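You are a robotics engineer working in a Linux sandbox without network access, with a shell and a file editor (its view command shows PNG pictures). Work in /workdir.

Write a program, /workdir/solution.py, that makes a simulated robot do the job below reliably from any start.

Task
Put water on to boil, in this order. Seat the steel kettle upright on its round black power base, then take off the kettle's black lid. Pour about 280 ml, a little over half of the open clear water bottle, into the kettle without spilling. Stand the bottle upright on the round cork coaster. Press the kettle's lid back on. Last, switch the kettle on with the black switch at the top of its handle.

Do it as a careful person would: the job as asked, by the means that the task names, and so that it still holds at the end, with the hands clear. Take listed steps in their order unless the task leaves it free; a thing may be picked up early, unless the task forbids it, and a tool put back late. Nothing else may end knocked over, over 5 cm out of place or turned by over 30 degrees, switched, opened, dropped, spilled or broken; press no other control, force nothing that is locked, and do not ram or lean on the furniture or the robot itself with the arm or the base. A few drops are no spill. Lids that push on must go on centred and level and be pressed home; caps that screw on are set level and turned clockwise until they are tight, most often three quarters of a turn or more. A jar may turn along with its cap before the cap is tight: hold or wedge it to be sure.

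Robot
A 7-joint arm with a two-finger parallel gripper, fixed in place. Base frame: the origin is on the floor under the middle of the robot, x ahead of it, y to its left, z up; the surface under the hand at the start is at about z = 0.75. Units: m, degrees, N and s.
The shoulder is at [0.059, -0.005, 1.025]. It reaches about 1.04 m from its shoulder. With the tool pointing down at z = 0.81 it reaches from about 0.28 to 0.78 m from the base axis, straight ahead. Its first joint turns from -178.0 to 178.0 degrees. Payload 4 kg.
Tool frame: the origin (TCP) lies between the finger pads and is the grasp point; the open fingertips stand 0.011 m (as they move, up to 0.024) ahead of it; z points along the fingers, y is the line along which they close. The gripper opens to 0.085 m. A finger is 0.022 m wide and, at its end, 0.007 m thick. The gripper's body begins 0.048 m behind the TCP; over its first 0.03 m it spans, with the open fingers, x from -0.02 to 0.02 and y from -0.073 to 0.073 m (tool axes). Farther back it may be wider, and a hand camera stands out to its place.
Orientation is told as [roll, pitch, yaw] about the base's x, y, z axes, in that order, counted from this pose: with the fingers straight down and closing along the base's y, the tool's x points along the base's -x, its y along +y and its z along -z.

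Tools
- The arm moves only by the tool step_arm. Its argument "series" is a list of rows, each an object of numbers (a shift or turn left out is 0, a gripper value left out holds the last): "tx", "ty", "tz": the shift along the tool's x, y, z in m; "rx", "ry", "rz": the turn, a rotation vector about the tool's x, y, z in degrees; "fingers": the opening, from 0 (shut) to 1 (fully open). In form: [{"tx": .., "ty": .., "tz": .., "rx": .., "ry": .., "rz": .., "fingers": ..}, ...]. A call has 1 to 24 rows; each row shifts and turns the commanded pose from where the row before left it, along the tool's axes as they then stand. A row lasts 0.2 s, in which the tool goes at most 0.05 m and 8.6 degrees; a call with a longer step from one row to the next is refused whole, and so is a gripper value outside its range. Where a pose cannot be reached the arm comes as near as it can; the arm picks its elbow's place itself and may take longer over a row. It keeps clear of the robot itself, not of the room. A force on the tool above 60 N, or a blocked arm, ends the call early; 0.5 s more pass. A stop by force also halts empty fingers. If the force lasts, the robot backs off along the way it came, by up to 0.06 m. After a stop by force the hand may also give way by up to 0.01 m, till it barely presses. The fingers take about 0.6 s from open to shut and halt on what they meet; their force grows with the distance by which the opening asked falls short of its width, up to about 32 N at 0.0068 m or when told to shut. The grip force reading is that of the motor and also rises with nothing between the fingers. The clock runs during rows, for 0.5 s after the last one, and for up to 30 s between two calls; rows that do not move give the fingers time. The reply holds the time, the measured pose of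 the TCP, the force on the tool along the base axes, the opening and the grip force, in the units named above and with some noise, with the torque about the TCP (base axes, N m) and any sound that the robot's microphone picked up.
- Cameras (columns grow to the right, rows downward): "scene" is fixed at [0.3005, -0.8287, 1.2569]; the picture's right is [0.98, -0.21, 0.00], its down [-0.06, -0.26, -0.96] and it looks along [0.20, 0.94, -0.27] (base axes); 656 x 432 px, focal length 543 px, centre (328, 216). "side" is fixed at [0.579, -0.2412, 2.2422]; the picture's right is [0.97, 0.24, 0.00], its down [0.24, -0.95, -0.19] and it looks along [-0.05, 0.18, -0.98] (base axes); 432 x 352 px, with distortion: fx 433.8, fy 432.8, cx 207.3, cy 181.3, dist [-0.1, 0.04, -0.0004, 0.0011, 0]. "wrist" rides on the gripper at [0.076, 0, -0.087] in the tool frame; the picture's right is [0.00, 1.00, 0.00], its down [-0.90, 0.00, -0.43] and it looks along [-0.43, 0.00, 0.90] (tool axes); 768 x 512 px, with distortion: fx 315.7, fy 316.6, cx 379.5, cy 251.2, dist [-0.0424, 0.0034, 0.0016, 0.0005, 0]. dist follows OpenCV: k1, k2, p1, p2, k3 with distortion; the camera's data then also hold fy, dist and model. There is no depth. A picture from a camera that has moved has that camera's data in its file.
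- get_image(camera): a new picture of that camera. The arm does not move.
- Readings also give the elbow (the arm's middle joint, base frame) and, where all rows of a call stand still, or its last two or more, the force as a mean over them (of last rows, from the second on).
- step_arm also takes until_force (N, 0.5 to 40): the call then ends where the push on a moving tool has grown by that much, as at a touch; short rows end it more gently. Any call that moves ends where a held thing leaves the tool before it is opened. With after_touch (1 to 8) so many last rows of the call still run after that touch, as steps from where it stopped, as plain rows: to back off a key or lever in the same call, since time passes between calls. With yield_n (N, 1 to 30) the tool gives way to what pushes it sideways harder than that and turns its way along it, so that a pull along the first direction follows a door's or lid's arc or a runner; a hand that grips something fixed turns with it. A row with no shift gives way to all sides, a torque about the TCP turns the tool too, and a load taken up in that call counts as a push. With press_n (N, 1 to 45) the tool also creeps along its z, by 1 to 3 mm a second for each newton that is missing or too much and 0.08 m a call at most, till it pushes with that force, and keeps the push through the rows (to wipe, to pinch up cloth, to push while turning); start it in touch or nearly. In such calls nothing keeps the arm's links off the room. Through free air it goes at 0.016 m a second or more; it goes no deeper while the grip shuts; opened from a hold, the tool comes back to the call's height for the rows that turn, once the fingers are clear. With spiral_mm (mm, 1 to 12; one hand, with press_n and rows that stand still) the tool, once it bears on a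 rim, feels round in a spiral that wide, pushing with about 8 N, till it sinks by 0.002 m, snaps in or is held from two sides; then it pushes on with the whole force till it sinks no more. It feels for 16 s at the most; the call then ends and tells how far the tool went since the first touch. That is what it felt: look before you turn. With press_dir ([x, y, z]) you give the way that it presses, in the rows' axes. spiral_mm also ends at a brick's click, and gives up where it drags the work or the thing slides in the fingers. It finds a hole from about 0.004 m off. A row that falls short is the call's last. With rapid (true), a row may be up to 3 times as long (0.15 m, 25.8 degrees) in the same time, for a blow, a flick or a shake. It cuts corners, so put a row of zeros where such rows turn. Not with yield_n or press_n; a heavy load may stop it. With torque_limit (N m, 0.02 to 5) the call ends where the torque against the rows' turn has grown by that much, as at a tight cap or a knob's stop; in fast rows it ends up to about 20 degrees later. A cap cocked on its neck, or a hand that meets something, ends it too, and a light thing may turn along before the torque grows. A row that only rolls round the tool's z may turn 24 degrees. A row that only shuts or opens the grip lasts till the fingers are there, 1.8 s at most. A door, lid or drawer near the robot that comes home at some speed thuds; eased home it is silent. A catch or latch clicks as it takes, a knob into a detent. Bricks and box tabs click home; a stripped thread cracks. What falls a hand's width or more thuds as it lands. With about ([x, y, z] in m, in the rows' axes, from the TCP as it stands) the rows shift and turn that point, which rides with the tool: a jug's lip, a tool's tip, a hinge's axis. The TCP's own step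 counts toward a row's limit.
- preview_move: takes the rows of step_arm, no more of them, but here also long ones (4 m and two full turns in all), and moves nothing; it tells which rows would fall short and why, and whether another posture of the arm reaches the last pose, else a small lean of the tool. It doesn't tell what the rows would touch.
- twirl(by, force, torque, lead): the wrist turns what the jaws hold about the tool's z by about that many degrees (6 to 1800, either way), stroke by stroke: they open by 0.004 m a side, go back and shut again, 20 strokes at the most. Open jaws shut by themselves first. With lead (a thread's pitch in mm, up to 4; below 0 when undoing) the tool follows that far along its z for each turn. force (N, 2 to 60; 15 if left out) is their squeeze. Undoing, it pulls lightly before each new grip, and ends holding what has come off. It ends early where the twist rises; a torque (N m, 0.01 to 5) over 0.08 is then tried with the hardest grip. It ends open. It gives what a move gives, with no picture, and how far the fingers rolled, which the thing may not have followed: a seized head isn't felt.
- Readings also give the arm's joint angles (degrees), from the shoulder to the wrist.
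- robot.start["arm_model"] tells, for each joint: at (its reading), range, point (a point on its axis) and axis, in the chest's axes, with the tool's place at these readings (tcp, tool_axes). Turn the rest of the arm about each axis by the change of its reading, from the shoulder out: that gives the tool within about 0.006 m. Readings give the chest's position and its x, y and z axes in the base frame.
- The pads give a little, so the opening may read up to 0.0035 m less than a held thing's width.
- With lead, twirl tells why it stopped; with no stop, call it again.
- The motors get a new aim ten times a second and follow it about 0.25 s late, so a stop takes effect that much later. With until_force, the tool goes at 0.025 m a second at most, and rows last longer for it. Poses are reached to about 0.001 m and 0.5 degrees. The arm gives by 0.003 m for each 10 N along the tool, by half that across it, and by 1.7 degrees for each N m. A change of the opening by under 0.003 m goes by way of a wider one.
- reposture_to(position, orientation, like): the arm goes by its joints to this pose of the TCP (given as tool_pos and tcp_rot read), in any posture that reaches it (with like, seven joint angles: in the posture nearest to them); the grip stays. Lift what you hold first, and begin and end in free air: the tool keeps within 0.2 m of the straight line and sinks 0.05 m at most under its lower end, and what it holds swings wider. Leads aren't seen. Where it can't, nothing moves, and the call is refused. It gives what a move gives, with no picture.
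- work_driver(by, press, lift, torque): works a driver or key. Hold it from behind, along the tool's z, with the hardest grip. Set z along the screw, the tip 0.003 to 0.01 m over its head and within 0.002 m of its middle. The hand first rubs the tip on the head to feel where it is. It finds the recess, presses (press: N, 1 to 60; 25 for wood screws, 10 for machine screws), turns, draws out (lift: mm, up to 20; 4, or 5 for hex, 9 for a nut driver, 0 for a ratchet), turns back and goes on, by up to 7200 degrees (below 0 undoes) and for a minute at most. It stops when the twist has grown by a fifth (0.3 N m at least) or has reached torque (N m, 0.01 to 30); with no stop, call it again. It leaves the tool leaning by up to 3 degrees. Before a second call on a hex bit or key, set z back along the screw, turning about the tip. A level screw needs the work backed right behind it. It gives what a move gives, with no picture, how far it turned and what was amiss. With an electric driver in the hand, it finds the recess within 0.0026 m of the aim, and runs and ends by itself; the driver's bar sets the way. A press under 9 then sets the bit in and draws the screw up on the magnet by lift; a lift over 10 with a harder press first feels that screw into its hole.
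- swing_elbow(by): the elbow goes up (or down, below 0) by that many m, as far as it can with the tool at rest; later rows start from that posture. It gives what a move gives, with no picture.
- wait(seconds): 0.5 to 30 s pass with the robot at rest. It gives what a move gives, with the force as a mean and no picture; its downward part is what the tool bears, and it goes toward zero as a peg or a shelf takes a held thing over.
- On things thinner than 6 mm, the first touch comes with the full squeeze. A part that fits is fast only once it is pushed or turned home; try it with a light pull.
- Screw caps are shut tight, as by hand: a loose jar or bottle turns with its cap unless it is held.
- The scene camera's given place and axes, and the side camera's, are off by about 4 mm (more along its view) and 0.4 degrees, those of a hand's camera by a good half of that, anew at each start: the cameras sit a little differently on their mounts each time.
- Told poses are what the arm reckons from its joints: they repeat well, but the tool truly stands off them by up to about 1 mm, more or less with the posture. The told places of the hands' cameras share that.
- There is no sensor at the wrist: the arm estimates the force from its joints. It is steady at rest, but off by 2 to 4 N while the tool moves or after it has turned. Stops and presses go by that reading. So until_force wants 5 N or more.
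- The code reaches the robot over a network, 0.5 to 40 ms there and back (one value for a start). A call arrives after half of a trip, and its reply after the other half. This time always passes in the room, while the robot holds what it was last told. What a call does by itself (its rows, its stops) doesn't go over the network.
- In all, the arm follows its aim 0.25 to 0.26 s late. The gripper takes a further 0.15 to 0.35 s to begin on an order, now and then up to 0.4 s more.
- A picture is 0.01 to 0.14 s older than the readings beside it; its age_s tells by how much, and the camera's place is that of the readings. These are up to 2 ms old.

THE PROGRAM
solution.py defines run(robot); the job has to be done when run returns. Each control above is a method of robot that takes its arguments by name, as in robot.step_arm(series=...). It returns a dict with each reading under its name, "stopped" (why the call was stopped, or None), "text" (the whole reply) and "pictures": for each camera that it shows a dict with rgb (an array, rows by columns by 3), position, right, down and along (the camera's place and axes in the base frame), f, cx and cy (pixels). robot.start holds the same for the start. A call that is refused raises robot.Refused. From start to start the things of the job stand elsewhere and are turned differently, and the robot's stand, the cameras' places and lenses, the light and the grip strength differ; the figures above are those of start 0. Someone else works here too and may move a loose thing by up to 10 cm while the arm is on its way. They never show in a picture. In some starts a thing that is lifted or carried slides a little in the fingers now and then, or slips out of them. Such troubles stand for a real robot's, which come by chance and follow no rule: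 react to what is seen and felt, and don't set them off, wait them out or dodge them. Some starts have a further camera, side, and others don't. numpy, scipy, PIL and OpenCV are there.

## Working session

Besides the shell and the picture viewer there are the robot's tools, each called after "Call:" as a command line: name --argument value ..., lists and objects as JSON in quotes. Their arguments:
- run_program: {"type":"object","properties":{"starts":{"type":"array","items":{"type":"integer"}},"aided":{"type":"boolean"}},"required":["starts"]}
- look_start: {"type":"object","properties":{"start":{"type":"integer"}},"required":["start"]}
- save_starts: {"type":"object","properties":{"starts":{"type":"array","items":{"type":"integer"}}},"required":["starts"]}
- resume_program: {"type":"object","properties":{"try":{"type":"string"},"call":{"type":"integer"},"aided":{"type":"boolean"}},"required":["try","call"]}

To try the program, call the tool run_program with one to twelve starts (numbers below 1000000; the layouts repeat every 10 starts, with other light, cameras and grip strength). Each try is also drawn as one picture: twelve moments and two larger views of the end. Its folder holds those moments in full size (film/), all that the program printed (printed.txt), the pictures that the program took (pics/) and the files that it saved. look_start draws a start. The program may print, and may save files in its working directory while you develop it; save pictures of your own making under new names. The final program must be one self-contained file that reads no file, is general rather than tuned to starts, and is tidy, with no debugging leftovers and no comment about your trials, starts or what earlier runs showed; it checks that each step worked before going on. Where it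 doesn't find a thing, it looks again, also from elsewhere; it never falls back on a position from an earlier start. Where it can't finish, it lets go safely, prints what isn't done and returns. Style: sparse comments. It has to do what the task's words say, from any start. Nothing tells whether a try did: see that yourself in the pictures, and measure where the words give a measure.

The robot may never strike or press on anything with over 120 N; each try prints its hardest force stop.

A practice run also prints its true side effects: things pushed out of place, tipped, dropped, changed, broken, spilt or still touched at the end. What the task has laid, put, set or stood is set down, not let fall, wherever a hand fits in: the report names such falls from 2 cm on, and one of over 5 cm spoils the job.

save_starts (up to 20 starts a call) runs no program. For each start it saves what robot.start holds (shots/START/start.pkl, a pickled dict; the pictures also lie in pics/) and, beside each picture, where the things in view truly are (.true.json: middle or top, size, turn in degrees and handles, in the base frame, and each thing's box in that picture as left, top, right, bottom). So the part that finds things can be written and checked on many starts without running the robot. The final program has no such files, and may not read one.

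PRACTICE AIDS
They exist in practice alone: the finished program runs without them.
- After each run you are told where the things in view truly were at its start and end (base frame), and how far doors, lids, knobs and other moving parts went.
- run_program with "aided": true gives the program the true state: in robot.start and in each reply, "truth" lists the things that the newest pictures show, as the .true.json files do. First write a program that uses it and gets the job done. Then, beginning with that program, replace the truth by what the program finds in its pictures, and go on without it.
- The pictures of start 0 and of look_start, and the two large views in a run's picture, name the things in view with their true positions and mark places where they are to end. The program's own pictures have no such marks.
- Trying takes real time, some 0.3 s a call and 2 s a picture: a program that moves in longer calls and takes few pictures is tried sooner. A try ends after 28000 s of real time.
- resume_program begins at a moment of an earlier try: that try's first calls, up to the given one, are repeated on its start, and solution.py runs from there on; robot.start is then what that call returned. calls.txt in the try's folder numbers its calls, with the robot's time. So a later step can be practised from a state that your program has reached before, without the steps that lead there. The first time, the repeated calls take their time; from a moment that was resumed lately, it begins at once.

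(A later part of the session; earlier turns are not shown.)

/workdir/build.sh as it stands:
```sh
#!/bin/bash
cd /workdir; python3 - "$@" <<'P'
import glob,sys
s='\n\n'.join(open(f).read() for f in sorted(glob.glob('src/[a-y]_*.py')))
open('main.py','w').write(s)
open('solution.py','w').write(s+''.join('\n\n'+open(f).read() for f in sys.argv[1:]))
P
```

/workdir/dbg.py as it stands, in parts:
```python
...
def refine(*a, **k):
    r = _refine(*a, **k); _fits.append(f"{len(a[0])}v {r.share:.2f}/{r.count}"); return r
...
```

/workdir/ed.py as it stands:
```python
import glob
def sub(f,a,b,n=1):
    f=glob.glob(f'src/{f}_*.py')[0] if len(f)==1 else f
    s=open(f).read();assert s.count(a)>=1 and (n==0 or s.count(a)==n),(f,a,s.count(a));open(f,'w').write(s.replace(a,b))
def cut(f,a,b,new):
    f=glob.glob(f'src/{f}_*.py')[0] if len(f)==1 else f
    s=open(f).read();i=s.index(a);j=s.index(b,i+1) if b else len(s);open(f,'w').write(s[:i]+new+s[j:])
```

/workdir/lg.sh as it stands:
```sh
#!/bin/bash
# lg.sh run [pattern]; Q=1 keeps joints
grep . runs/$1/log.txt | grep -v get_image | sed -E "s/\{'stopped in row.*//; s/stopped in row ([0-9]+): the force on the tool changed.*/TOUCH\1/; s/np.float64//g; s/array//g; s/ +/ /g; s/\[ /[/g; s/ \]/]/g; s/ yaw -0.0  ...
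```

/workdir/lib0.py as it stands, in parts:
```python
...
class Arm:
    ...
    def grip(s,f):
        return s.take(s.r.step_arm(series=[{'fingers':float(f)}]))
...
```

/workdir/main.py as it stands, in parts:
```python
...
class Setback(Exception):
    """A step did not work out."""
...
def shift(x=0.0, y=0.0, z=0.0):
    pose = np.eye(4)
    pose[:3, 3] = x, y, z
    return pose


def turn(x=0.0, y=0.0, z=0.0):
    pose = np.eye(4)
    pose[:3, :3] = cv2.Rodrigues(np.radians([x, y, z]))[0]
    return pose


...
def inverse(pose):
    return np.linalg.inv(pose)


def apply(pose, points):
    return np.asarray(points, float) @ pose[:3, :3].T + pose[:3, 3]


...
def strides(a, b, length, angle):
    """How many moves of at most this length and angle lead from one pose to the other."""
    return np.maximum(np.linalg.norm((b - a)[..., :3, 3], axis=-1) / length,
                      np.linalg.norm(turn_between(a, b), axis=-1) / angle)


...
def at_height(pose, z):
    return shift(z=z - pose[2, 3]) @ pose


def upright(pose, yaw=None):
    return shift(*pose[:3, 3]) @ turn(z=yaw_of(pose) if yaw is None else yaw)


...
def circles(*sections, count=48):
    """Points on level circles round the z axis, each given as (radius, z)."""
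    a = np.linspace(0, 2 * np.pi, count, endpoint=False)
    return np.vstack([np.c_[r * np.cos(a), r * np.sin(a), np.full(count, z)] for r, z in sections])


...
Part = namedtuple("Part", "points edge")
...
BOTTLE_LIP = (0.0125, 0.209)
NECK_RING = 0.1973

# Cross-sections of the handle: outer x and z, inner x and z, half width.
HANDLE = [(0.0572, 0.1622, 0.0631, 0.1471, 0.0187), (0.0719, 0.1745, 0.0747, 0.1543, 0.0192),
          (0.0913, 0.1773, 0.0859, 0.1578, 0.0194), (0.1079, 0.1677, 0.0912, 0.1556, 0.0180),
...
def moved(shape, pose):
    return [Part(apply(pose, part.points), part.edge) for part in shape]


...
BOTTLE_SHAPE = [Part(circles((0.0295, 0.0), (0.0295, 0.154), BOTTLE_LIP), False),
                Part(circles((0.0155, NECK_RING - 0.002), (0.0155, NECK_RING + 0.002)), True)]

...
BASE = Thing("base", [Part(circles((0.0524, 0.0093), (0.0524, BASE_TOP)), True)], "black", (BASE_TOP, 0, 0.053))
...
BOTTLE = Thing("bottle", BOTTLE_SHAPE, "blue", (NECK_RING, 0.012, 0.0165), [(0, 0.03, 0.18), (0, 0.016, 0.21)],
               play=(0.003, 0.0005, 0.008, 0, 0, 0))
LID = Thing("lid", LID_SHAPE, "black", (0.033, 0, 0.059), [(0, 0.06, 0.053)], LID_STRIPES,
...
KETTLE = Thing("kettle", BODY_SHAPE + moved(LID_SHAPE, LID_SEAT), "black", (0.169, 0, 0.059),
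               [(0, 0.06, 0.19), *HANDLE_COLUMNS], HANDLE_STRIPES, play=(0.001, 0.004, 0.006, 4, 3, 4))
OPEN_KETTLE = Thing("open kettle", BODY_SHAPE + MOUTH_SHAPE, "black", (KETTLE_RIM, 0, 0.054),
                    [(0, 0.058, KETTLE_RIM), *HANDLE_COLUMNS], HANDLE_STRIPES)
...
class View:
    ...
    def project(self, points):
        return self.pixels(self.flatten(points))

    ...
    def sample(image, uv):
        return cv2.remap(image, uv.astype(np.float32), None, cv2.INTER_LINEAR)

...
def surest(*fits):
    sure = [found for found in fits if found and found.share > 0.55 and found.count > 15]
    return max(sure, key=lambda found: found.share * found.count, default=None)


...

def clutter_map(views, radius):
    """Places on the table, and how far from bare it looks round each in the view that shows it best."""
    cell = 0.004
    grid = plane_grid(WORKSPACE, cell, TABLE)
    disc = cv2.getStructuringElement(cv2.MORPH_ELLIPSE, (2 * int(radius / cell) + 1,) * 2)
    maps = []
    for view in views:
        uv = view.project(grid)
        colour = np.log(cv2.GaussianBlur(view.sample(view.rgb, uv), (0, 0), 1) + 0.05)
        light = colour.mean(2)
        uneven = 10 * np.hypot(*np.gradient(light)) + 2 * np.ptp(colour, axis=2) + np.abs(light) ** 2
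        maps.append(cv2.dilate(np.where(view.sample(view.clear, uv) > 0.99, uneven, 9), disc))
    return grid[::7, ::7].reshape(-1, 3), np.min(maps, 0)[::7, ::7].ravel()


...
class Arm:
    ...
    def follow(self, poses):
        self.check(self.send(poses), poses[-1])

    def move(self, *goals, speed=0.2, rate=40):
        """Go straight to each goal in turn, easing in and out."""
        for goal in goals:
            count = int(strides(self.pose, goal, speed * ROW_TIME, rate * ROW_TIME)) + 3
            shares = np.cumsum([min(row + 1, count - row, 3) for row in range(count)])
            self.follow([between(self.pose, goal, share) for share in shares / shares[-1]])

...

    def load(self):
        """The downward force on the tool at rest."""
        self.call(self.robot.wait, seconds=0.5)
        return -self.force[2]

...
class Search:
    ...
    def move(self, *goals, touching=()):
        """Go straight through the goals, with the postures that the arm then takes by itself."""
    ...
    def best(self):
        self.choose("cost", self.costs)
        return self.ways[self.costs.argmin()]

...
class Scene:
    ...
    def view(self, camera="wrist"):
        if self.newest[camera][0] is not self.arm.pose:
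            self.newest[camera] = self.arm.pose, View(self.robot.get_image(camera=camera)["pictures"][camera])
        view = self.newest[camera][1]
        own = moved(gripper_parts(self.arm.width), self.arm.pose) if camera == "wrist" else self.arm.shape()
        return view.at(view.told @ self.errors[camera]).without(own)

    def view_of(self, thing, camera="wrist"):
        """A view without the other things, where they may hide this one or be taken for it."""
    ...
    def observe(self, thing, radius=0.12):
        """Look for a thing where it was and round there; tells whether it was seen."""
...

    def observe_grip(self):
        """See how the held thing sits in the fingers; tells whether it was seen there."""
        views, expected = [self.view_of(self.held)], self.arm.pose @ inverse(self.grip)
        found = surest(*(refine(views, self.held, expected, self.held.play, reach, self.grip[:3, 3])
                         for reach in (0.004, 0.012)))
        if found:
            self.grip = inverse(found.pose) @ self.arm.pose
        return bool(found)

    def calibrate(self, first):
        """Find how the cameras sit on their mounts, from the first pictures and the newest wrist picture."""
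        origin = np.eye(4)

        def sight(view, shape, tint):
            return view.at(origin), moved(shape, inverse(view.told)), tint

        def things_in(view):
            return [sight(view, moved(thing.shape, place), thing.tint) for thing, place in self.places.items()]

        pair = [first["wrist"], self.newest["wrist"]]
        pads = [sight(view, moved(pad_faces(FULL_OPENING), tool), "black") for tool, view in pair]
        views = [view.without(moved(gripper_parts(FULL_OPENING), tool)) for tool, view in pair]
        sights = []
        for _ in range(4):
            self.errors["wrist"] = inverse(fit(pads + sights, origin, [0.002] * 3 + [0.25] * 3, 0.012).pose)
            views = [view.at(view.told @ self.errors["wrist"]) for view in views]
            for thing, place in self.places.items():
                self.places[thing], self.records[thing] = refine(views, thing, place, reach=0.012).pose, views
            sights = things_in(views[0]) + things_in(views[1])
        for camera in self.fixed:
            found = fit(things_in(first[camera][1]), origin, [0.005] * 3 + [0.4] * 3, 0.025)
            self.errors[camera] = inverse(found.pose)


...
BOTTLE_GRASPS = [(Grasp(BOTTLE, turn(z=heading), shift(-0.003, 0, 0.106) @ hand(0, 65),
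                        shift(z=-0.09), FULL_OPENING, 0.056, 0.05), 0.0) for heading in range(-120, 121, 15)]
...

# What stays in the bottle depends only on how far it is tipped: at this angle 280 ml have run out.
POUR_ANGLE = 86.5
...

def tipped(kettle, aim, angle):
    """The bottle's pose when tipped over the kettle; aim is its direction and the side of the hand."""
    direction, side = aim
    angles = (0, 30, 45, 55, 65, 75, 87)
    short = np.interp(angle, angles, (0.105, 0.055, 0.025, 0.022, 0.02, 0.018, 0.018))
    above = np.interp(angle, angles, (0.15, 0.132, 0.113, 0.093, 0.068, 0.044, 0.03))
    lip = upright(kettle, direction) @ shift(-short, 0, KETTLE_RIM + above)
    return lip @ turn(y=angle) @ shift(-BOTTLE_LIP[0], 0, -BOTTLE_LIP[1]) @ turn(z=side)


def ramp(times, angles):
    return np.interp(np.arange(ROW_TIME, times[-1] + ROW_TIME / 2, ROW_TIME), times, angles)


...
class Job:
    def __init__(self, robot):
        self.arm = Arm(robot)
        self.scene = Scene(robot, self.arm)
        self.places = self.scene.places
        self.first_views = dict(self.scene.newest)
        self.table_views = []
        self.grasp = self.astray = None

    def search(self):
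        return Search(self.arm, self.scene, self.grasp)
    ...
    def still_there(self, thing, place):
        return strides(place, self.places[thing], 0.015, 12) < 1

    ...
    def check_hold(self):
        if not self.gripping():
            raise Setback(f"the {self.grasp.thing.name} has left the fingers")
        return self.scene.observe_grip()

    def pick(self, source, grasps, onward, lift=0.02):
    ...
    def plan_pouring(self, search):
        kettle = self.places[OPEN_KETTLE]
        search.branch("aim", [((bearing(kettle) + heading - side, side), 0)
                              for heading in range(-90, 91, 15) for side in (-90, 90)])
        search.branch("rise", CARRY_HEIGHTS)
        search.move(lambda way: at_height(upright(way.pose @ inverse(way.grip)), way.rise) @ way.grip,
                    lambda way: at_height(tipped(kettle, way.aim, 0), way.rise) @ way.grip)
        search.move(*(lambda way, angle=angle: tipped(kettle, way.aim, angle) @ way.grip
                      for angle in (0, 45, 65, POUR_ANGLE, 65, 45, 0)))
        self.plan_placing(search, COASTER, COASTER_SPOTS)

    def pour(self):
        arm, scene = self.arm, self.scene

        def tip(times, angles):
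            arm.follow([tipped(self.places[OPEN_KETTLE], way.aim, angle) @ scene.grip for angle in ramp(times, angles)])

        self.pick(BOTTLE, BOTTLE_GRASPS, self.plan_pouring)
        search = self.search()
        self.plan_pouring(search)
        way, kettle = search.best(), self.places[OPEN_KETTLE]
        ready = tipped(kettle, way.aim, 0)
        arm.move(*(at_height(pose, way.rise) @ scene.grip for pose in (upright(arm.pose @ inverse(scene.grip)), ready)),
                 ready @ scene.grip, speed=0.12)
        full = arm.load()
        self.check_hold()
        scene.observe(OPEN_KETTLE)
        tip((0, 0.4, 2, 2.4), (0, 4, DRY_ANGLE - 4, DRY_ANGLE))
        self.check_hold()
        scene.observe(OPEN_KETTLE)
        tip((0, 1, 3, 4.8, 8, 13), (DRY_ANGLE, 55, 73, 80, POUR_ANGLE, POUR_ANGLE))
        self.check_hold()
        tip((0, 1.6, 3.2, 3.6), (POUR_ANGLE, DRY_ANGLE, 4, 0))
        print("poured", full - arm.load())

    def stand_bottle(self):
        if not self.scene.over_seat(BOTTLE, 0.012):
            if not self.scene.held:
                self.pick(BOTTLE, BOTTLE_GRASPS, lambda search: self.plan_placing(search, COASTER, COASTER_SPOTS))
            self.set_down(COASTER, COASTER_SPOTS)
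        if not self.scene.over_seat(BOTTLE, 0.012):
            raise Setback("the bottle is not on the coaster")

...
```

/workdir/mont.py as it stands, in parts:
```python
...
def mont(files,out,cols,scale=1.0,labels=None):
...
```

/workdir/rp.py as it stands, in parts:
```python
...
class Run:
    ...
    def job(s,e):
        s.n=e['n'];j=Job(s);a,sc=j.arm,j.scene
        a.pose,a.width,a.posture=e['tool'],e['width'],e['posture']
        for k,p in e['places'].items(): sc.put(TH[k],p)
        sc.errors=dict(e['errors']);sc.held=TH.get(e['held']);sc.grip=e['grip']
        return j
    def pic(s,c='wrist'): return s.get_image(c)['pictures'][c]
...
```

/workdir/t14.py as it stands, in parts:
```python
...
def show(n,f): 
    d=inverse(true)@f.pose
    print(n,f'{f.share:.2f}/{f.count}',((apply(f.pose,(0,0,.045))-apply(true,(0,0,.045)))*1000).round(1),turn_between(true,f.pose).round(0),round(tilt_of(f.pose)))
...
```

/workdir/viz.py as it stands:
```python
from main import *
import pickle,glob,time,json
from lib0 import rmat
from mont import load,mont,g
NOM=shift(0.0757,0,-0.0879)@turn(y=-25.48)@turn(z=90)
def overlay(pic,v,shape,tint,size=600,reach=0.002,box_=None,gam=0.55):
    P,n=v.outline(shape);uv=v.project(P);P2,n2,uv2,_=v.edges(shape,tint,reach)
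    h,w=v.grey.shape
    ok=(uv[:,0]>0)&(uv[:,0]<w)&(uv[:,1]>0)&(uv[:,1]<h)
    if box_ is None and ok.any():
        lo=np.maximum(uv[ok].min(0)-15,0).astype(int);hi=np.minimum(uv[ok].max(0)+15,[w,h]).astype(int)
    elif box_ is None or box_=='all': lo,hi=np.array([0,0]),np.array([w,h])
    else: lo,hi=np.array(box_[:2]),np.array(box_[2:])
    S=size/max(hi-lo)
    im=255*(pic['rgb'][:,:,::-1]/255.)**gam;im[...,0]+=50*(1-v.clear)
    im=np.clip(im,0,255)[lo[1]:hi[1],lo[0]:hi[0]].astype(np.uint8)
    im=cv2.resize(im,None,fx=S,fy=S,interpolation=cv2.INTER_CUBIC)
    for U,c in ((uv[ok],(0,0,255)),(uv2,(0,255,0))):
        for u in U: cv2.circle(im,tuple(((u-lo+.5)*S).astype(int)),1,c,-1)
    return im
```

```bash
cd /workdir; python3 - <<'E'
from ed import *
sub('b','Part(circles((0.0155, NECK_RING - 0.002), (0.0155, NECK_RING + 0.002)), True)]','Part(circles((0.0152, NECK_RING - 0.0024), (0.0154, NECK_RING + 0.0024)), True)]')
sub('b','play=(0.003, 0.0005, 0.008, 0, 0, 0))','play=(0.002, 0.0005, 0.008, 0, 3, 0))')
cut('f','    def observe_grip','    def calibrate','''    def observe_grip(self):
        """See how the held thing sits in the fingers; tells whether it was seen there."""
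        thing, views = self.held, [self.view_of(self.held)]

        def slipped(angle, drop, reach):
            pose = self.arm.pose @ turn(y=angle) @ inverse(self.grip) @ shift(z=-drop)
            return refine(views, thing, pose, thing.play, reach, self.grip[:3, 3] + (0, 0, drop))

        found = surest(slipped(0, 0, 0.004), slipped(0, 0, 0.012))
        if not found or found.share < 0.75:
            slips = product(range(-18, 19, 6), np.arange(-0.01, 0.035, 0.01))
            found = surest(found, *(slipped(angle, drop, 0.012) for angle, drop in slips))
        if found:
            self.grip = inverse(found.pose) @ self.arm.pose
        return bool(found)

''')
sub('c','def clutter_map','''def water_level(view, bottle):
    """How high the greenish edge of the water stands on the far wall of the bottle; None if it does not show."""
    levels, angles = np.arange(0.04, 0.15, 0.0005), np.radians(np.linspace(-60, 60, 61))
    arc = WATER_RADIUS * np.c_[np.cos(angles), np.sin(angles), 0 * angles]
    colour = np.log(view.sample(view.rgb, view.project(apply(bottle, [arc + (0, 0, z) for z in levels]))) + 0.05)
    fall = np.median(ndimage.gaussian_filter(colour[..., 0] - colour[..., 1], (3, 2), order=(1, 0)), axis=1)
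    level = levels[fall.argmax()]
    return level if fall.max() > max(0.004, 2 * fall[np.abs(levels - level) > 0.006].max()) else None


def clutter_map''')
sub('b','NECK_RING = 0.1973\n','NECK_RING = 0.1973\nWATER_RADIUS = 0.0292\nBOTTLE_ML = 472\n')
E
./build.sh dbg.py; cat > t20.py <<'E'
from rp import *
rng=np.random.default_rng(0);res={}
for name in sys.argv[1:]:
    r=Run(os.path.basename(name))
    for e in [e for e in r.log if e['kind']=='grip'][::2]:
        j=r.job(e);sc=j.scene;th=sc.held
        s0=refine([sc.view_of(th)],th,j.arm.pose@inverse(sc.grip),th.play,.004,sc.grip[:3,3]).share
        if not sc.observe_grip(): print('unseen',r.name,e['n']);continue
        g=sc.grip;a,d,x=rng.uniform(-15,15),rng.uniform(-.005,.025),rng.uniform(-.004,.004)
        sc.grip=shift(z=-d)@g@turn(y=a)@shift(x=x);t=time.time();ok=sc.observe_grip();t=time.time()-t
        A,B=inverse(g),inverse(sc.grip);er=[np.linalg.norm(apply(A,p)-apply(B,p))*1000 for p in ((0,0,0),(0,0,th.ring[0]))]
        res.setdefault(th.name,[]).append([ok,*er,t,s0])
        if not ok or max(er)>8: print(r.name,e['n'],th.name,ok,round(a),round(d*1000),np.round(er))
for k,v in res.items(): v=np.array(v);print(k,len(v),v.mean(0).round(2),v.max(0).round(1),v.min(0).round(2))
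E
python3 t20.py runs/014_start10[1-9]
```

```text
014_start102 87 bottle True -12 20 [18.  6.]
014_start105 143 lid True -3 22 [10.  9.]
kettle 18 [1.   0.63 0.14 3.47 0.84] [1.  2.7 0.9 5.7 0.9] [1.   0.01 0.   0.19 0.46]
lid 42 [1.   1.57 1.61 0.12 0.98] [1.  9.8 9.1 1.5 1. ] [1.   0.05 0.05 0.04 0.92]
bottle 36 [1.   1.05 0.27 0.65 0.97] [ 1.  18.1  6.5  1.3  1. ] [1.   0.05 0.   0.03 0.8 ]
```

```bash
cd /workdir; python3 - <<'E'
from ed import *
cut('g','# What stays in the bottle','def tipped','''# What stays in the bottle depends on how far it is tipped; the later angles serve to top up.
POUR_ML = 280
POUR_ANGLES = (89.5, 89.5, 91.5)
DRY_ANGLE = 40


''')
sub('g','for angle in (0, 45, 65, POUR_ANGLE, 65, 45, 0)))','for angle in (0, 45, 65, max(POUR_ANGLES), 65, 45, 0)))')
cut('g','    def pour(self)','    def stand_bottle','''    def tip_bottle(self, aim):
        def tip(times, angles):
            poses = [tipped(self.places[OPEN_KETTLE], aim, angle) @ self.scene.grip for angle in ramp(times, angles)]
            if strides(self.arm.pose, poses[0], 0.015, 6) > 1:
                self.arm.move(poses[0], speed=0.05)
            self.arm.follow(poses)

        def look():
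            if not self.check_hold():
                raise Setback("the bottle's neck was not seen")
            self.scene.observe(OPEN_KETTLE)

        kettle, most = self.places[OPEN_KETTLE], POUR_ANGLES[self.tips]
        look()
        if self.still_there(OPEN_KETTLE, kettle):
            tip((0, 0.4, 2, 2.4), (0, 4, DRY_ANGLE - 4, DRY_ANGLE))
            look()
            if self.still_there(OPEN_KETTLE, kettle):
                self.tips += 1
                tip((0, 1, 3, 4.8, 9.4, 14.4), (DRY_ANGLE, 55, 73, 80, most, most))
                self.check_hold()
                tip((0, 1.6), (most, DRY_ANGLE))
            tip((0, 1.6, 2), (DRY_ANGLE, 4, 0))

    def poured_enough(self):
        """Read the water's level in the upright bottle, if need be against another background."""
        for _ in range(3):
            self.arm.load(1.5)
            self.check_hold()
            level = water_level(self.scene.view(), self.arm.pose @ inverse(self.scene.grip))
            if level:
                poured = BOTTLE_ML - 1e6 * np.pi * WATER_RADIUS ** 2 * level
                print(f"About {poured:.0f} ml are poured.")
                return poured > POUR_ML - 25
            self.arm.move(shift(z=0.03) @ self.arm.pose)
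        print("The water's level does not show; the amount is judged by the bottle's tilt.")
        return True

    def pour(self):
        arm, scene = self.arm, self.scene
        self.pick(BOTTLE, BOTTLE_GRASPS, self.plan_pouring)
        for _ in range(6):
            if self.tips and self.poured_enough():
                return
            if self.tips == len(POUR_ANGLES):
                break
            search = self.search()
            self.plan_pouring(search)
            way = search.best()
            here, ready = upright(arm.pose @ inverse(scene.grip)), tipped(self.places[OPEN_KETTLE], way.aim, 0)
            poses = at_height(here, way.rise), at_height(ready, way.rise), ready
            arm.move(*(pose @ scene.grip for pose in poses), speed=0.12)
            self.tip_bottle(way.aim)
        raise Setback("too little water has run out")

''')
sub('g','''        self.grasp = self.astray = None
''','''        self.grasp = self.astray = None
        self.tips = 0
''')
sub('d','''    def load(self):''','''    def load(self, seconds=0.5):''')
sub('d','seconds=0.5)\n        return','seconds=seconds)\n        return')
E
./build.sh dbg.py
```

```text
(no output)
```

Call:
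run_program --starts '[100,111,112,113,114,115,116,117,118,119]' --aided true

```text
start 100: the program ran to its end; ended at 322 s after 186 calls; force stops 0; side effects: none; picture: runs/021_start100/film.png
truly, at the start (base frame, m): steel kettle middle [0.661, 0.225, 0.839], turned 20.0 degrees; kettle base top [0.557, 0.003, 0.763], turned -155.0 degrees; water bottle middle [0.695, -0.211, 0.854], turned -24.0 degrees; coaster top [0.39, -0.017, 0.756], turned 99.0 degrees; kettle switch middle [0.723, 0.248, 0.93], turned to 0.0 degrees (shut 0.0, open 14.0); kettle lid middle [0.637, 0.217, 0.912], turned 20.0 degrees
truly, at the end (base frame, m): steel kettle middle [0.533, 0.005, 0.852], turned 178.0 degrees; water bottle middle [0.39, -0.016, 0.86], turned 142.0 degrees; coaster top [0.39, -0.017, 0.756], turned 99.0 degrees; kettle switch middle [0.468, 0.007, 0.939], turned to 14.0 degrees (shut 0.0, open 14.0); kettle lid middle [0.558, 0.004, 0.925], turned 177.0 degrees; coaster middle [0.39, -0.017, 0.753], turned 99.0 degrees; kettle base middle [0.557, 0.003, 0.761], turned -78.0 degrees; bottle cap middle [0.59, -0.21, 0.757], turned -90.0 degrees; kettle cord middle [0.775, -0.094, 0.772]
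truly, parts that move: kettle switch turns from 0 (shut) to 14 (open) degrees: 0 at the start, 0 to 14 on the way, 14 at the end; cutlery drawer slides from 0 (shut) to 310 (open) mm: 0 at the start, 0 to 0 on the way, 0 at the end
About 295 ml are poured.
Setback: a move was refused: it found no way there; nothing moved.
END t 321.5 calls 185 switch 14.0

start 111: the program ran to its end; ended at 310 s after 190 calls; force stops 0; side effects: none; picture: runs/021_start111/film.png
truly, at the start (base frame, m): steel kettle middle [0.557, 0.095, 0.839], turned 148.0 degrees; kettle base top [0.833, 0.102, 0.763], turned 167.0 degrees; water bottle middle [0.689, -0.306, 0.854], turned -54.0 degrees; coaster top [0.296, 0.047, 0.756], turned -152.0 degrees; kettle switch middle [0.501, 0.13, 0.93], turned to 0.0 degrees (shut 0.0, open 14.0)
truly, at the end (base frame, m): steel kettle middle [0.804, 0.106, 0.852], turned 165.0 degrees; water bottle middle [0.296, 0.041, 0.86], turned 67.0 degrees; coaster top [0.296, 0.047, 0.756], turned -152.0 degrees; kettle switch middle [0.741, 0.123, 0.939], turned to 14.0 degrees (shut 0.0, open 14.0); kettle lid middle [0.829, 0.1, 0.925], turned 160.0 degrees; kettle base middle [0.832, 0.101, 0.761], turned -116.0 degrees; white curtain middle [0.999, 0.086, 1.351], its own corners [[0.984, 0.437, 0.752], [1.069, -0.299, 0.751], [1.021, -0.213, 1.964], [0.979, 0.399, 1.965]], 5% lying open; kettle cord middle [0.918, -0.035, 0.76]; white tray middle [0.726, 0.429, 0.758], turned -88.0 degrees; face cloth middle [0.724, 0.442, 0.764], its own corners [[0.589, 0.396, 0.773], [0.591, 0.487, 0.773], [0.853, 0.486, 0.77], [0.85, 0.394, 0.767]], 36% lying open
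truly, parts that move: kettle switch turns from 0 (shut) to 14 (open) degrees: 0 at the start, 0 to 14 on the way, 14 at the end
About 309 ml are poured.
END t 309.9 calls 190 switch 14.0

start 112: the program ran to its end; ended at 597 s after 451 calls; force stops 0; side effects: none; picture: runs/021_start112/film.png
truly, at the start (base frame, m): steel kettle middle [0.472, 0.077, 0.839], turned 51.0 degrees; kettle base top [0.654, 0.001, 0.763], turned 81.0 degrees; water bottle middle [0.73, -0.296, 0.854], turned 161.0 degrees; coaster top [0.296, -0.026, 0.756], turned -11.0 degrees; kettle switch middle [0.513, 0.129, 0.93], turned to 0.0 degrees (shut 0.0, open 14.0); kettle lid middle [0.456, 0.058, 0.912], turned 51.0 degrees
truly, at the end (base frame, m): steel kettle middle [0.628, 0.002, 0.852], turned -180.0 degrees; water bottle middle [0.296, -0.023, 0.86], turned -90.0 degrees; coaster top [0.296, -0.026, 0.756], turned -11.0 degrees; kettle switch middle [0.562, 0.002, 0.939], turned to 14.0 degrees (shut 0.0, open 14.0); kettle lid middle [0.653, 0.003, 0.925], turned -177.0 degrees; kettle base middle [0.654, 0.001, 0.761], turned 158.0 degrees; kettle cord middle [0.779, -0.034, 0.776]; bottle cap middle [0.59, -0.26, 0.757], turned -90.0 degrees; coaster middle [0.296, -0.026, 0.753], turned -11.0 degrees
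truly, parts that move: kettle switch turns from 0 (shut) to 14 (open) degrees: 0 at the start, 0 to 14 on the way, 14 at the end; cutlery drawer slides from 0 (shut) to 310 (open) mm: 0 at the start, 0 to 0 on the way, 0 at the end
Setback: the base was not where it had been seen.
Setback: the base was not where it had been seen.
Setback: the kettle met something too early.
Setback: the base was not where it had been seen.
Setback: a move was refused: it found no way there; nothing moved.
About 307 ml are poured.
Setback: a move was refused: it found no way there; nothing moved.
END t 596.7 calls 449 switch 14.0

start 113: the program ran to its end; ended at 349 s after 223 calls; force stops 0; side effects: none; picture: runs/021_start113/film.png
truly, at the start (base frame, m): steel kettle middle [0.56, 0.127, 0.839], turned 90.0 degrees; kettle base top [0.714, 0.091, 0.763], turned 166.0 degrees; water bottle middle [0.645, -0.14, 0.854], turned -72.0 degrees; coaster top [0.442, -0.242, 0.756], turned -70.0 degrees; kettle switch middle [0.56, 0.193, 0.93], turned to 0.0 degrees (shut 0.0, open 14.0); kettle lid middle [0.56, 0.102, 0.912], turned 90.0 degrees
truly, at the end (base frame, m): steel kettle middle [0.694, 0.106, 0.852], turned 153.0 degrees; water bottle middle [0.442, -0.239, 0.86], turned 168.0 degrees; coaster top [0.442, -0.242, 0.756], turned -70.0 degrees; kettle switch middle [0.636, 0.136, 0.939], turned to 14.0 degrees (shut 0.0, open 14.0); kettle lid middle [0.717, 0.095, 0.925], turned 153.0 degrees; kettle base middle [0.715, 0.091, 0.761], turned -117.0 degrees; white tray middle [0.726, 0.379, 0.758], turned -88.0 degrees; face cloth middle [0.724, 0.392, 0.764], its own corners [[0.589, 0.346, 0.773], [0.591, 0.437, 0.773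], [0.853, 0.436, 0.77], [0.85, 0.344, 0.767]], 36% lying open; kettle cord middle [0.841, -0.086, 0.769]
truly, parts that move: kettle switch turns from 0 (shut) to 14 (open) degrees: 0 at the start, 0 to 14 on the way, 14 at the end; cutlery drawer slides from 0 (shut) to 310 (open) mm: 0 at the start, 0 to 0 on the way, 0 at the end; right wardrobe door turns from 0 (shut) to 86 (open) degrees: 0 at the start, 0 to 0 on the way, 0 at the end
Setback: the kettle met something too early.
Setback: a move was refused: it found no way there; nothing moved.
About 301 ml are poured.
END t 348.9 calls 222 switch 14.0

start 114: the program ran to its end; ended at 281 s after 175 calls; force stops 0; side effects: none; picture: runs/021_start114/film.png
truly, at the start (base frame, m): steel kettle middle [0.644, 0.242, 0.839], turned 85.0 degrees; kettle base top [0.668, -0.015, 0.763], turned -20.0 degrees; water bottle middle [0.649, -0.271, 0.854], turned 173.0 degrees; coaster top [0.298, -0.078, 0.756], turned -96.0 degrees; kettle switch middle [0.65, 0.308, 0.93], turned to 0.0 degrees (shut 0.0, open 14.0); kettle lid middle [0.642, 0.217, 0.912], turned 85.0 degrees
truly, at the end (base frame, m): steel kettle middle [0.678, 0.01, 0.852], turned 60.0 degrees; water bottle middle [0.299, -0.076, 0.86], turned 113.0 degrees; coaster top [0.298, -0.078, 0.756], turned -96.0 degrees; kettle switch middle [0.712, 0.067, 0.939], turned to 14.0 degrees (shut 0.0, open 14.0); kettle lid middle [0.666, -0.012, 0.925], turned 59.0 degrees; kettle base middle [0.668, -0.015, 0.761], turned 57.0 degrees; kettle cord middle [0.856, 0.019, 0.76]; white curtain middle [0.949, 0.136, 1.351], its own corners [[0.934, 0.487, 0.752], [1.019, -0.249, 0.751], [0.971, -0.163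, 1.964], [0.929, 0.449, 1.965]], 5% lying open; socket lead middle [0.975, -0.127, 0.865]; bottle cap middle [0.59, -0.16, 0.757], turned -90.0 degrees
truly, parts that move: kettle switch turns from 0 (shut) to 14 (open) degrees: 0 at the start, 0 to 14 on the way, 14 at the end; sundries drawer slides from 0 (shut) to 310 (open) mm: 0 at the start, 0 to 0 on the way, 0 at the end
About 315 ml are poured.
END t 281.4 calls 175 switch 14.0

start 115: the program ran to its end; ended at 210 s after 119 calls; force stops 0; side effects: none; picture: runs/021_start115/film.png
truly, at the start (base frame, m): steel kettle middle [0.545, 0.243, 0.839], turned 151.0 degrees; kettle base top [0.805, -0.001, 0.763], turned 5.0 degrees; water bottle middle [0.771, -0.349, 0.854], turned 27.0 degrees; coaster top [0.389, -0.191, 0.756], turned -153.0 degrees; kettle switch middle [0.487, 0.275, 0.93], turned to 0.0 degrees (shut 0.0, open 14.0)
truly, at the end (base frame, m): steel kettle middle [0.781, 0.006, 0.852], turned 165.0 degrees; water bottle middle [0.837, -0.115, 0.854], turned 72.0 degrees; coaster top [0.389, -0.191, 0.756], turned -153.0 degrees; kettle switch middle [0.717, 0.023, 0.943], turned to -0.0 degrees (shut 0.0, open 14.0)
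truly, parts that move: kettle switch turns from 0 (shut) to 14 (open) degrees: 0 at the start, 0 to 0 on the way, -0 at the end; sundries drawer slides from 0 (shut) to 310 (open) mm: 0 at the start, 0 to 0 on the way, 0 at the end
Setback: no safe way within reach was found.
Setback: no safe way within reach was found.
Setback: no safe way within reach was found.
Setback: no safe way within reach was found.
Setback: no safe way within reach was found.
Setback: no safe way within reach was found.
Not done: pouring the water; standing the bottle on the coaster; pressing the lid back on; switching the kettle on
END t 210.2 calls 119 switch -0.0

start 116: the program ran to its end; ended at 278 s after 173 calls; force stops 0; side effects: none; picture: runs/021_start116/film.png
truly, at the start (base frame, m): steel kettle middle [0.51, 0.177, 0.839], turned 90.0 degrees; kettle base top [0.654, 0.196, 0.763], turned 150.0 degrees; water bottle middle [0.569, -0.049, 0.854], turned 132.0 degrees; coaster top [0.375, 0.012, 0.756], turned -156.0 degrees; kettle switch middle [0.51, 0.243, 0.93], turned to 0.0 degrees (shut 0.0, open 14.0); kettle lid middle [0.51, 0.152, 0.912], turned 90.0 degrees; coaster middle [0.375, 0.012, 0.753], turned -156.0 degrees
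truly, at the end (base frame, m): steel kettle middle [0.633, 0.208, 0.852], turned 151.0 degrees; water bottle middle [0.374, 0.01, 0.86], turned 162.0 degrees; coaster top [0.375, 0.012, 0.756], turned -155.0 degrees; kettle switch middle [0.575, 0.241, 0.939], turned to 14.0 degrees (shut 0.0, open 14.0); kettle lid middle [0.655, 0.196, 0.925], turned 150.0 degrees; kettle base middle [0.654, 0.196, 0.761], turned -133.0 degrees; face cloth middle [0.674, 0.442, 0.764], its own corners [[0.539, 0.396, 0.773], [0.541, 0.487, 0.773], [0.803, 0.486, 0.77], [0.8, 0.394, 0.767]], 36% lying open; white tray middle [0.676, 0.429, 0.758], turned -88.0 degrees; kettle cord middle [0.773, -0.004, 0.776]; coaster middle [0.375, 0.012, 0.753], turned -155.0 degrees
truly, parts that move: kettle switch turns from 0 (shut) to 14 (open) degrees: 0 at the start, 0 to 14 on the way, 14 at the end; right wardrobe door turns from 0 (shut) to 86 (open) degrees: 0 at the start, 0 to 0 on the way, 0 at the end
Setback: a move was refused: it found no way there; nothing moved.
About 306 ml are poured.
END t 278.1 calls 172 switch 14.0

start 117: the program ran to its end; ended at 371 s after 221 calls; force stops 0; side effects: none; picture: runs/021_start117/film.png
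truly, at the start (base frame, m): steel kettle middle [0.47, 0.264, 0.839], turned 40.0 degrees; kettle base top [0.744, 0.02, 0.763], turned 99.0 degrees; water bottle middle [0.664, -0.299, 0.854], turned -86.0 degrees; coaster top [0.313, -0.086, 0.756], turned -166.0 degrees; kettle switch middle [0.521, 0.307, 0.93], turned to 0.0 degrees (shut 0.0, open 14.0); kettle lid middle [0.451, 0.248, 0.912], turned 40.0 degrees; coaster middle [0.313, -0.086, 0.753], turned -166.0 degrees
truly, at the end (base frame, m): steel kettle middle [0.724, 0.002, 0.852], turned -135.0 degrees; water bottle middle [0.32, -0.078, 0.86], turned -142.0 degrees; coaster top [0.313, -0.086, 0.756], turned -166.0 degrees; kettle switch middle [0.678, -0.045, 0.939], turned to 14.0 degrees (shut 0.0, open 14.0); kettle lid middle [0.742, 0.02, 0.925], turned -135.0 degrees; kettle base middle [0.744, 0.02, 0.761], turned 176.0 degrees; bottle cap middle [0.59, -0.16, 0.757], turned -90.0 degrees; kettle cord middle [0.834, -0.011, 0.76]; mug middle [0.515, -0.3, 0.797], turned -125.0 degrees; white curtain middle [0.949, 0.136, 1.351], its own corners [[0.934, 0.487, 0.752], [1.019, -0.249, 0.751], [0.971, -0.163, 1.964], [0.929, 0.449, 1.965]], 5% lying open
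truly, parts that move: kettle switch turns from 0 (shut) to 14 (open) degrees: 0 at the start, 0 to 14 on the way, 14 at the end; cutlery drawer slides from 0 (shut) to 310 (open) mm: 0 at the start, 0 to 0 on the way, 0 at the end; sundries drawer slides from 0 (shut) to 310 (open) mm: 0 at the start, 0 to 0 on the way, 0 at the end
Setback: the arm stopped: stopped in row 12: the held thing left the tool; the commanded pose is now the measured one.
Setback: no safe way within reach was found.
About 333 ml are poured.
END t 370.9 calls 221 switch 14.0

start 118: the program ran to its end; ended at 271 s after 173 calls; force stops 0; side effects: none; picture: runs/021_start118/film.png
truly, at the start (base frame, m): steel kettle middle [0.616, 0.09, 0.839], turned 149.0 degrees; kettle base top [0.806, -0.034, 0.763], turned 10.0 degrees; water bottle middle [0.541, -0.118, 0.854], turned -108.0 degrees; coaster top [0.353, -0.279, 0.756], turned 153.0 degrees; kettle switch middle [0.56, 0.124, 0.93], turned to 0.0 degrees (shut 0.0, open 14.0)
truly, at the end (base frame, m): steel kettle middle [0.782, -0.02, 0.852], turned 150.0 degrees; water bottle middle [0.354, -0.282, 0.86], turned -121.0 degrees; coaster top [0.354, -0.279, 0.756], turned 154.0 degrees; kettle switch middle [0.725, 0.013, 0.939], turned to 14.0 degrees (shut 0.0, open 14.0); kettle lid middle [0.804, -0.032, 0.925], turned 151.0 degrees; kettle base middle [0.806, -0.034, 0.761], turned 87.0 degrees; white curtain middle [0.949, 0.036, 1.351], its own corners [[0.934, 0.387, 0.752], [1.019, -0.349, 0.751], [0.971, -0.263, 1.964], [0.929, 0.349, 1.965]], 5% lying open; kettle cord middle [0.916, -0.023, 0.76]; bottle cap middle [0.59, -0.26, 0.757], turned -90.0 degrees; kettle plug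 middle [0.968, -0.222, 0.781], turned -90.0 degrees
truly, parts that move: kettle switch turns from 0 (shut) to 14 (open) degrees: 0 at the start, 0 to 14 on the way, 14 at the end; cutlery drawer slides from 0 (shut) to 310 (open) mm: 0 at the start, 0 to 0 on the way, 0 at the end; sundries drawer slides from 0 (shut) to 310 (open) mm: 0 at the start, 0 to 0 on the way, 0 at the end
About 280 ml are poured.
END t 271.2 calls 173 switch 14.0

start 119: the program ran to its end; ended at 283 s after 172 calls; force stops 0; side effects: none; picture: runs/021_start119/film.png
truly, at the start (base frame, m): steel kettle middle [0.602, 0.217, 0.839], turned 93.0 degrees; kettle base top [0.754, -0.004, 0.763], turned 105.0 degrees; water bottle middle [0.75, -0.208, 0.854], turned -138.0 degrees; coaster top [0.301, -0.099, 0.756], turned -84.0 degrees; kettle switch middle [0.598, 0.283, 0.93], turned to 0.0 degrees (shut 0.0, open 14.0)
truly, at the end (base frame, m): steel kettle middle [0.728, 0.002, 0.852], turned 165.0 degrees; water bottle middle [0.303, -0.095, 0.86], turned 103.0 degrees; coaster top [0.301, -0.099, 0.756], turned -84.0 degrees; kettle switch middle [0.665, 0.02, 0.939], turned to 14.0 degrees (shut 0.0, open 14.0); kettle lid middle [0.752, -0.004, 0.925], turned 166.0 degrees; kettle base middle [0.755, -0.004, 0.761], turned -178.0 degrees; kettle cord middle [0.821, 0.016, 0.765]; bottle cap middle [0.59, -0.16, 0.757], turned -90.0 degrees; socket lead middle [0.975, -0.127, 0.865]; white curtain middle [0.949, 0.136, 1.351], its own corners [[0.934, 0.487, 0.752], [1.019, -0.249, 0.751], [0.971, -0.162, 1.964], [0.929, 0.449, 1.965]], 5% lying open; mug middle [0.515, -0.3, 0.797], turned -125.0 degrees
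truly, parts that move: kettle switch turns from 0 (shut) to 14 (open) degrees: 0 at the start, 0 to 14 on the way, 14 at the end; sundries drawer slides from 0 (shut) to 310 (open) mm: 0 at the start, 0 to 0 on the way, 0 at the end
About 311 ml are poured.
END t 283.2 calls 172 switch 14.0
```

```bash
cd /workdir; W=165 ./lg.sh 021_start112 'obs|grip|plan|Setb|==|!!|calib|pop|TOUCH' | head -50
```

```text
== survey t=0
 plan cost .39 of 7 cpu .0 {}
 obs kettle [1v .46/79 ..6.. 1v .93/127] [.4583 .0578 .75] yaw 50.9 ERR [3.6 2.2 .] dyaw -.1 tt 0
 obs base [1v .80/48 1v .80/48] [.6599 .0008 .75] ERR [5.9 -.2 .]
 obs bottle [1v 1.00/26 1v 1.00/26] [.736 -.3022 .75] ERR [6. -6.2 .5] tt 0
 obs coaster [1v 1.00/22 1v 1.00/22] [.2988 -.0249 .75] ERR [2.8 1.1 .]
 calib scene [1.2 -.9 -1.4] [.09 .14 -.2]
 calib wrist [-2.7 2.1 3.1] [-.16 .32 -.09]
 calib side [.5 -.6 -.4] [.09 .09 -.]
 calibrated kettle [.4556 .0569 .75] yaw 51.0 ERR [.9 1.3 .] dyaw .0 tt 0
 calibrated base [.6558 .0009 .75] ERR [1.8 -.1 .]
 calibrated bottle [.7322 -.2995 .75] ERR [2.2 -3.5 .5] tt 0
 calibrated coaster [.2965 -.0249 .75] ERR [.5 1.1 .]
== seat_kettle t=7.2
 plan cost 2.77 of 240 cpu .9 {grasp: -90/48, , height: .865, spot: [. . .013] yaw 75.0}
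 plan cost 2.77 of 240 cpu .8 {grasp: -90/48, , height: .865, spot: [. . .013] yaw 75.0}
 obs kettle [1v .85/131 ..7.. 3v .86/363] [.4557 .057 .75] yaw 51.1 ERR [1. 1.4 .] dyaw .1 tt 0
 obs kettle [1v .78/346 ..12.. 3v .80/579] [.4555 .0574 .75] yaw 51.3 ERR [.8 1.7 .] dyaw .3 tt 0
 grip kettle [1v .89/158 1v .98/176] slid [-1.5 .5 -1.3] rot [-.3 .6 .1] tilt .3 ERR [.2 2. 1.9] dyaw .3 tt 0
 plan cost 1.47 of 9 cpu .1 {grasp: -90/48, height: .865, spot: [. . .013] yaw 75.0}
 grip kettle [1v .95/140 1v .94/140] slid [-1.8 .9 -1.3] rot [-.5 .5 -.1] tilt .2 ERR [.5 3.1 1.8] dyaw .1 tt 0
 obs base [1v .59/32 ..4.. 3v .67/80] [.6553 .0012 .75] ERR [1.3 .2 .]
 grip kettle [1v .88/169 1v .96/185] slid [-1.7 .7 -1.4] rot [-.3 .5 .1] tilt .7 ERR [-.6 1.5 2.3] dyaw .1 tt 1
 obs base [1v .00/0 ..5.. 3v .28/13] [.6185 .0161 .75] ERR [-35.5 15.1 .]
 plan cost 1.32 of 16 cpu .1 {grasp: -90/48, height: .865, spot: [. . .013] yaw 75.0}
 grip kettle [1v .90/173 1v .96/186] slid [-1.4 .9 -1.4] rot [-.3 .5 .] tilt .4 ERR [.5 2.3 1.9] dyaw -.2 tt 0
 obs base [1v .00/0 ..6.. 1v .00/0] [.6185 .0161 .75] ERR [-35.5 15.1 .]
 grip kettle [1v .90/174 1v .97/188] slid [-1.3 1.2 -1.4] rot [-.5 .5 .] tilt .2 ERR [.4 1.7 1.9] dyaw -.3 tt 1
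 obs base [1v .00/0 ..5.. 3v .53/20] [.6552 .001 .75] ERR [1.2 . .]
 plan cost 1.37 of 13 cpu .1 {grasp: -90/48, height: .865, spot: [. . .013] yaw 75.0}
 grip kettle [1v .91/175 1v .97/187] slid [-1.5 .9 -1.2] rot [-.5 .4 .1] tilt .2 ERR [.1 1.9 1.2] dyaw .2 tt 0
 obs base [1v .00/0 ..6.. 1v .00/0] [.6552 .001 .75] ERR [1.2 . .]
 grip kettle [1v .90/176 1v .97/186] slid [-1.3 1.1 -1.4] rot [-.5 .5 .1] tilt .1 ERR [.7 1.6 2.2] dyaw .1 tt 1
 obs base [1v .00/0 ..5.. 3v .28/13] [.6184 .016 .75] ERR [-35.6 15. .]
 plan cost 1.31 of 16 cpu .1 {grasp: -90/48, height: .865, spot: [. . .013] yaw 75.0}
 grip kettle [1v .90/198 1v .94/207] slid [-1.7 2.4 -.3] rot [2. .5 .6] tilt 2.5 ERR [1. 1.8 1.5] dyaw -.6 tt 3
 obs base [1v .00/0 ..6.. 1v .00/0] [.6184 .016 .75] ERR [-35.6 15. .]
 grip kettle [1v .91/201 1v .95/208] slid [-1.5 2.1 -.4] rot [2. .3 .6] tilt 2.6 ERR [.8 2.2 1.5] dyaw -.4 tt 3
 obs base [1v .00/0 ..5.. 3v .51/20] [.6552 .0011 .75] ERR [1.2 .1 .]
Setback: the base was not where it had been seen.
== recover t=52.2
 plan cost .96 of 32 cpu .1 {grasp: -90/48, height: .865, spot: [.66 -.168 .75] yaw 30.0}
 grip kettle [1v .92/174 1v .95/180] slid [-1.4 2.2 -.4] rot [2.2 .2 .6] tilt .4 ERR [1.2 1.8 1.7] dyaw -.2 tt 1
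 grip kettle [1v .93/201 1v .94/205] slid [-2.2 1. -.8] rot [2.4 .2 .6] tilt .5 ERR [1. 2.9 1.9] dyaw -.2 tt 1
 grip kettle [1v .94/203 1v .93/201] slid [-1.6 1.5 -.2] rot [2.2 .2 .6] tilt .3 ERR [.9 2.8 .8] dyaw -.1 tt 0
 #57 t67.9 step18 p[.7466 -.1194 .856] F[-.6 . -1.2] w0.0148/36 T[.682 -.156 .839]/30/0 TOUCH11
 obs kettle [1v .79/331 ..12.. 1v .79/331] [.6588 -.1691 .75] yaw 30.0 ERR [1.6 .7 .] dyaw .0 tt 0
 obs kettle [1v .82/130 ..7.. 2v .79/460] [.6587 -.169 .75] yaw 29.9 ERR [1.5 .7 .] dyaw -.1 tt 0
== find_astray t=85.1
 plan cost .28 of 8 cpu .0 {}
```

```bash
cd /workdir; W=165 ./lg.sh 021_start113 'obs|grip|plan|Setb|==|!!|calib |pop|TOUCH' | sed -n '7,36p'
```

```text
 calib scene [-3.1 1.6 -1.5] [-.08 .07 .24]
 calib wrist [-1.6 -.4 -2.7] [-.26 -.17 .29]
 calib side [.2 . -.5] [.03 .04 .15]
== seat_kettle t=8.0
 plan cost 2.67 of 226 cpu .7 {grasp: -90/48, , height: .865, spot: [. . .013] yaw 150.0}
 plan cost 2.67 of 226 cpu .6 {grasp: -90/48, , height: .865, spot: [. . .013] yaw 150.0}
 obs kettle [1v .86/108 ..7.. 3v .85/365] [.5597 .1005 .75] yaw 89.8 ERR [-.3 1. .] dyaw -.2 tt 0
 obs kettle [1v .87/452 ..7.. 3v .85/686] [.5582 .0999 .75] yaw 89.8 ERR [-1.8 .4 .] dyaw -.2 tt 0
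 #13 t30.4 step5 p[.5621 .2012 .8756] F[-1.5 3.4 -3.2] w0.0147/31 T[.56 .127 .859]/90/1 pop 
 grip kettle [1v .90/156 1v .94/162] slid [-.3 -.1 1.9] rot [.4 .3 .4] tilt .4 ERR [-.7 1.1 -1.4] dyaw -.2 tt 1
 plan cost .89 of 14 cpu .1 {grasp: -90/48, height: .865, spot: [. . .013] yaw 135.0}
 grip kettle [1v .92/164 1v .94/167] slid [-.4 .3 1.7] rot [.3 -. .2] tilt .2 ERR [.8 1.2 -1.3] dyaw -.2 tt 1
 obs base [1v 1.00/26 ..3.. 3v .79/104] [.7134 .0915 .75] ERR [-.6 .5 .]
 grip kettle [1v .84/177 1v .93/195] slid [.3 -.6 1.6] rot [.8 .3 -1.8] tilt .5 ERR [-.5 .1 -.1] dyaw -1.0 tt 1
 obs base [1v .00/0 ..4.. 1v .00/0] [.7134 .0915 .75] ERR [-.6 .5 .]
 grip kettle [1v .77/165 1v .87/194] slid [3. -3.7 2.5] rot [3.6 2.3 -1.3] tilt 3.3 ERR [-2.3 -10.8 3.] dyaw -.6 tt 0
 #26 t42.6 step18 p[.6445 .1697 .88] F[-1.6 -.8 -4.8] w0.0147/30 T[.695 .116 .861]/135/3 TOUCH6
 grip kettle [1v .81/181 1v .86/193] slid [3.6 -4. 3.] rot [4.1 2.8 -1.5] tilt 1.1 ERR [-1.2 -12.8 2.9] dyaw -.4 tt 3
Setback: the kettle met something too early.
== recover t=42.6
 plan cost 1.40 of 28 cpu .2 {grasp: -90/48, height: .865, spot: [.464 -.028 .75] yaw 30.0}
 grip kettle [1v .87/195 1v .87/195] slid [3.4 -3.8 2.8] rot [3.9 2.8 -1.5] tilt .4 ERR [-2.6 -11.8 3.] dyaw -.4 tt 4
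 grip kettle [1v .81/190 1v .91/199] slid [.9 .1 2.1] rot [1.8 .8 -1.8] tilt 3.5 ERR [-1.3 .9 -.8] dyaw -.2 tt 4
 grip kettle [1v .85/187 1v .93/202] slid [.3 -.2 1.8] rot [1.3 .1 -1.7] tilt .5 ERR [.9 1.5 -1.6] dyaw -.3 tt 0
 #38 t60.0 step18 p[.5533 .0195 .8556] F[-.2 .5 -3.6] w0.0147/30 T[.488 -.016 .84]/30/1 TOUCH11
 !! steel kettle moved [.488 -.016 .839] -> [.484 -.016 .839] tilt 0 yaw 32.0
 !! kettle switch moved [.545 .018 .93] -> [.541 .018 .93] tilt None yaw None
 !! kettle lid moved [.466 -.031 .911] -> [.462 -.032 .911] tilt 0 yaw 32.0
 obs kettle [1v .67/347 ..12.. 1v .70/354] [.4588 -.0271 .75] yaw 30.5 ERR [-1.9 3.5 .] dyaw -1.5 tt 0
 obs kettle [1v .82/115 ..7.. 2v .69/456] [.461 -.0308 .75] yaw 32.8 ERR [.3 -.2 .] dyaw .8 tt 0
```

```bash
cd /workdir; cat > t21.py <<'E'
from rp import *
ims=[]
r=Run('021_start112');e=[e for e in r.log if e['thing']=='base' and e['held']][1];j=r.job(e);print(e['n'])
j.scene.observe(BASE)
for c in ('scene','side'):
    v=j.scene.view_of(BASE,c);uv=v.project(e['true']['base'][:3,3]).astype(int)
    ims.append(overlay(r.pic(c),v,moved(BASE.shape,shift(.6185,.0161,.75)),'black',size=400,box_=[*(uv-70),*(uv+70)]))
r=Run('021_start113');es=[e for e in r.log if e['kind']=='grip']
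for e in es[2:4]:
    j=r.job(e);sc=j.scene;v=sc.view_of(KETTLE);sc.observe_grip()
    ims.append(overlay(r.pic(),v,moved(KETTLE.shape,j.arm.pose@inverse(sc.grip)),'black',size=768,box_='all'))
mont([np.vstack(ims[:2])[::2,::2]]+ims[2:],'v/a.png',3)
cv2.imwrite('v/a.png',np.hstack([cv2.resize(np.vstack(ims[:2]),(256,512))]+ims[2:]))
E
python3 t21.py
```

```text
17
```

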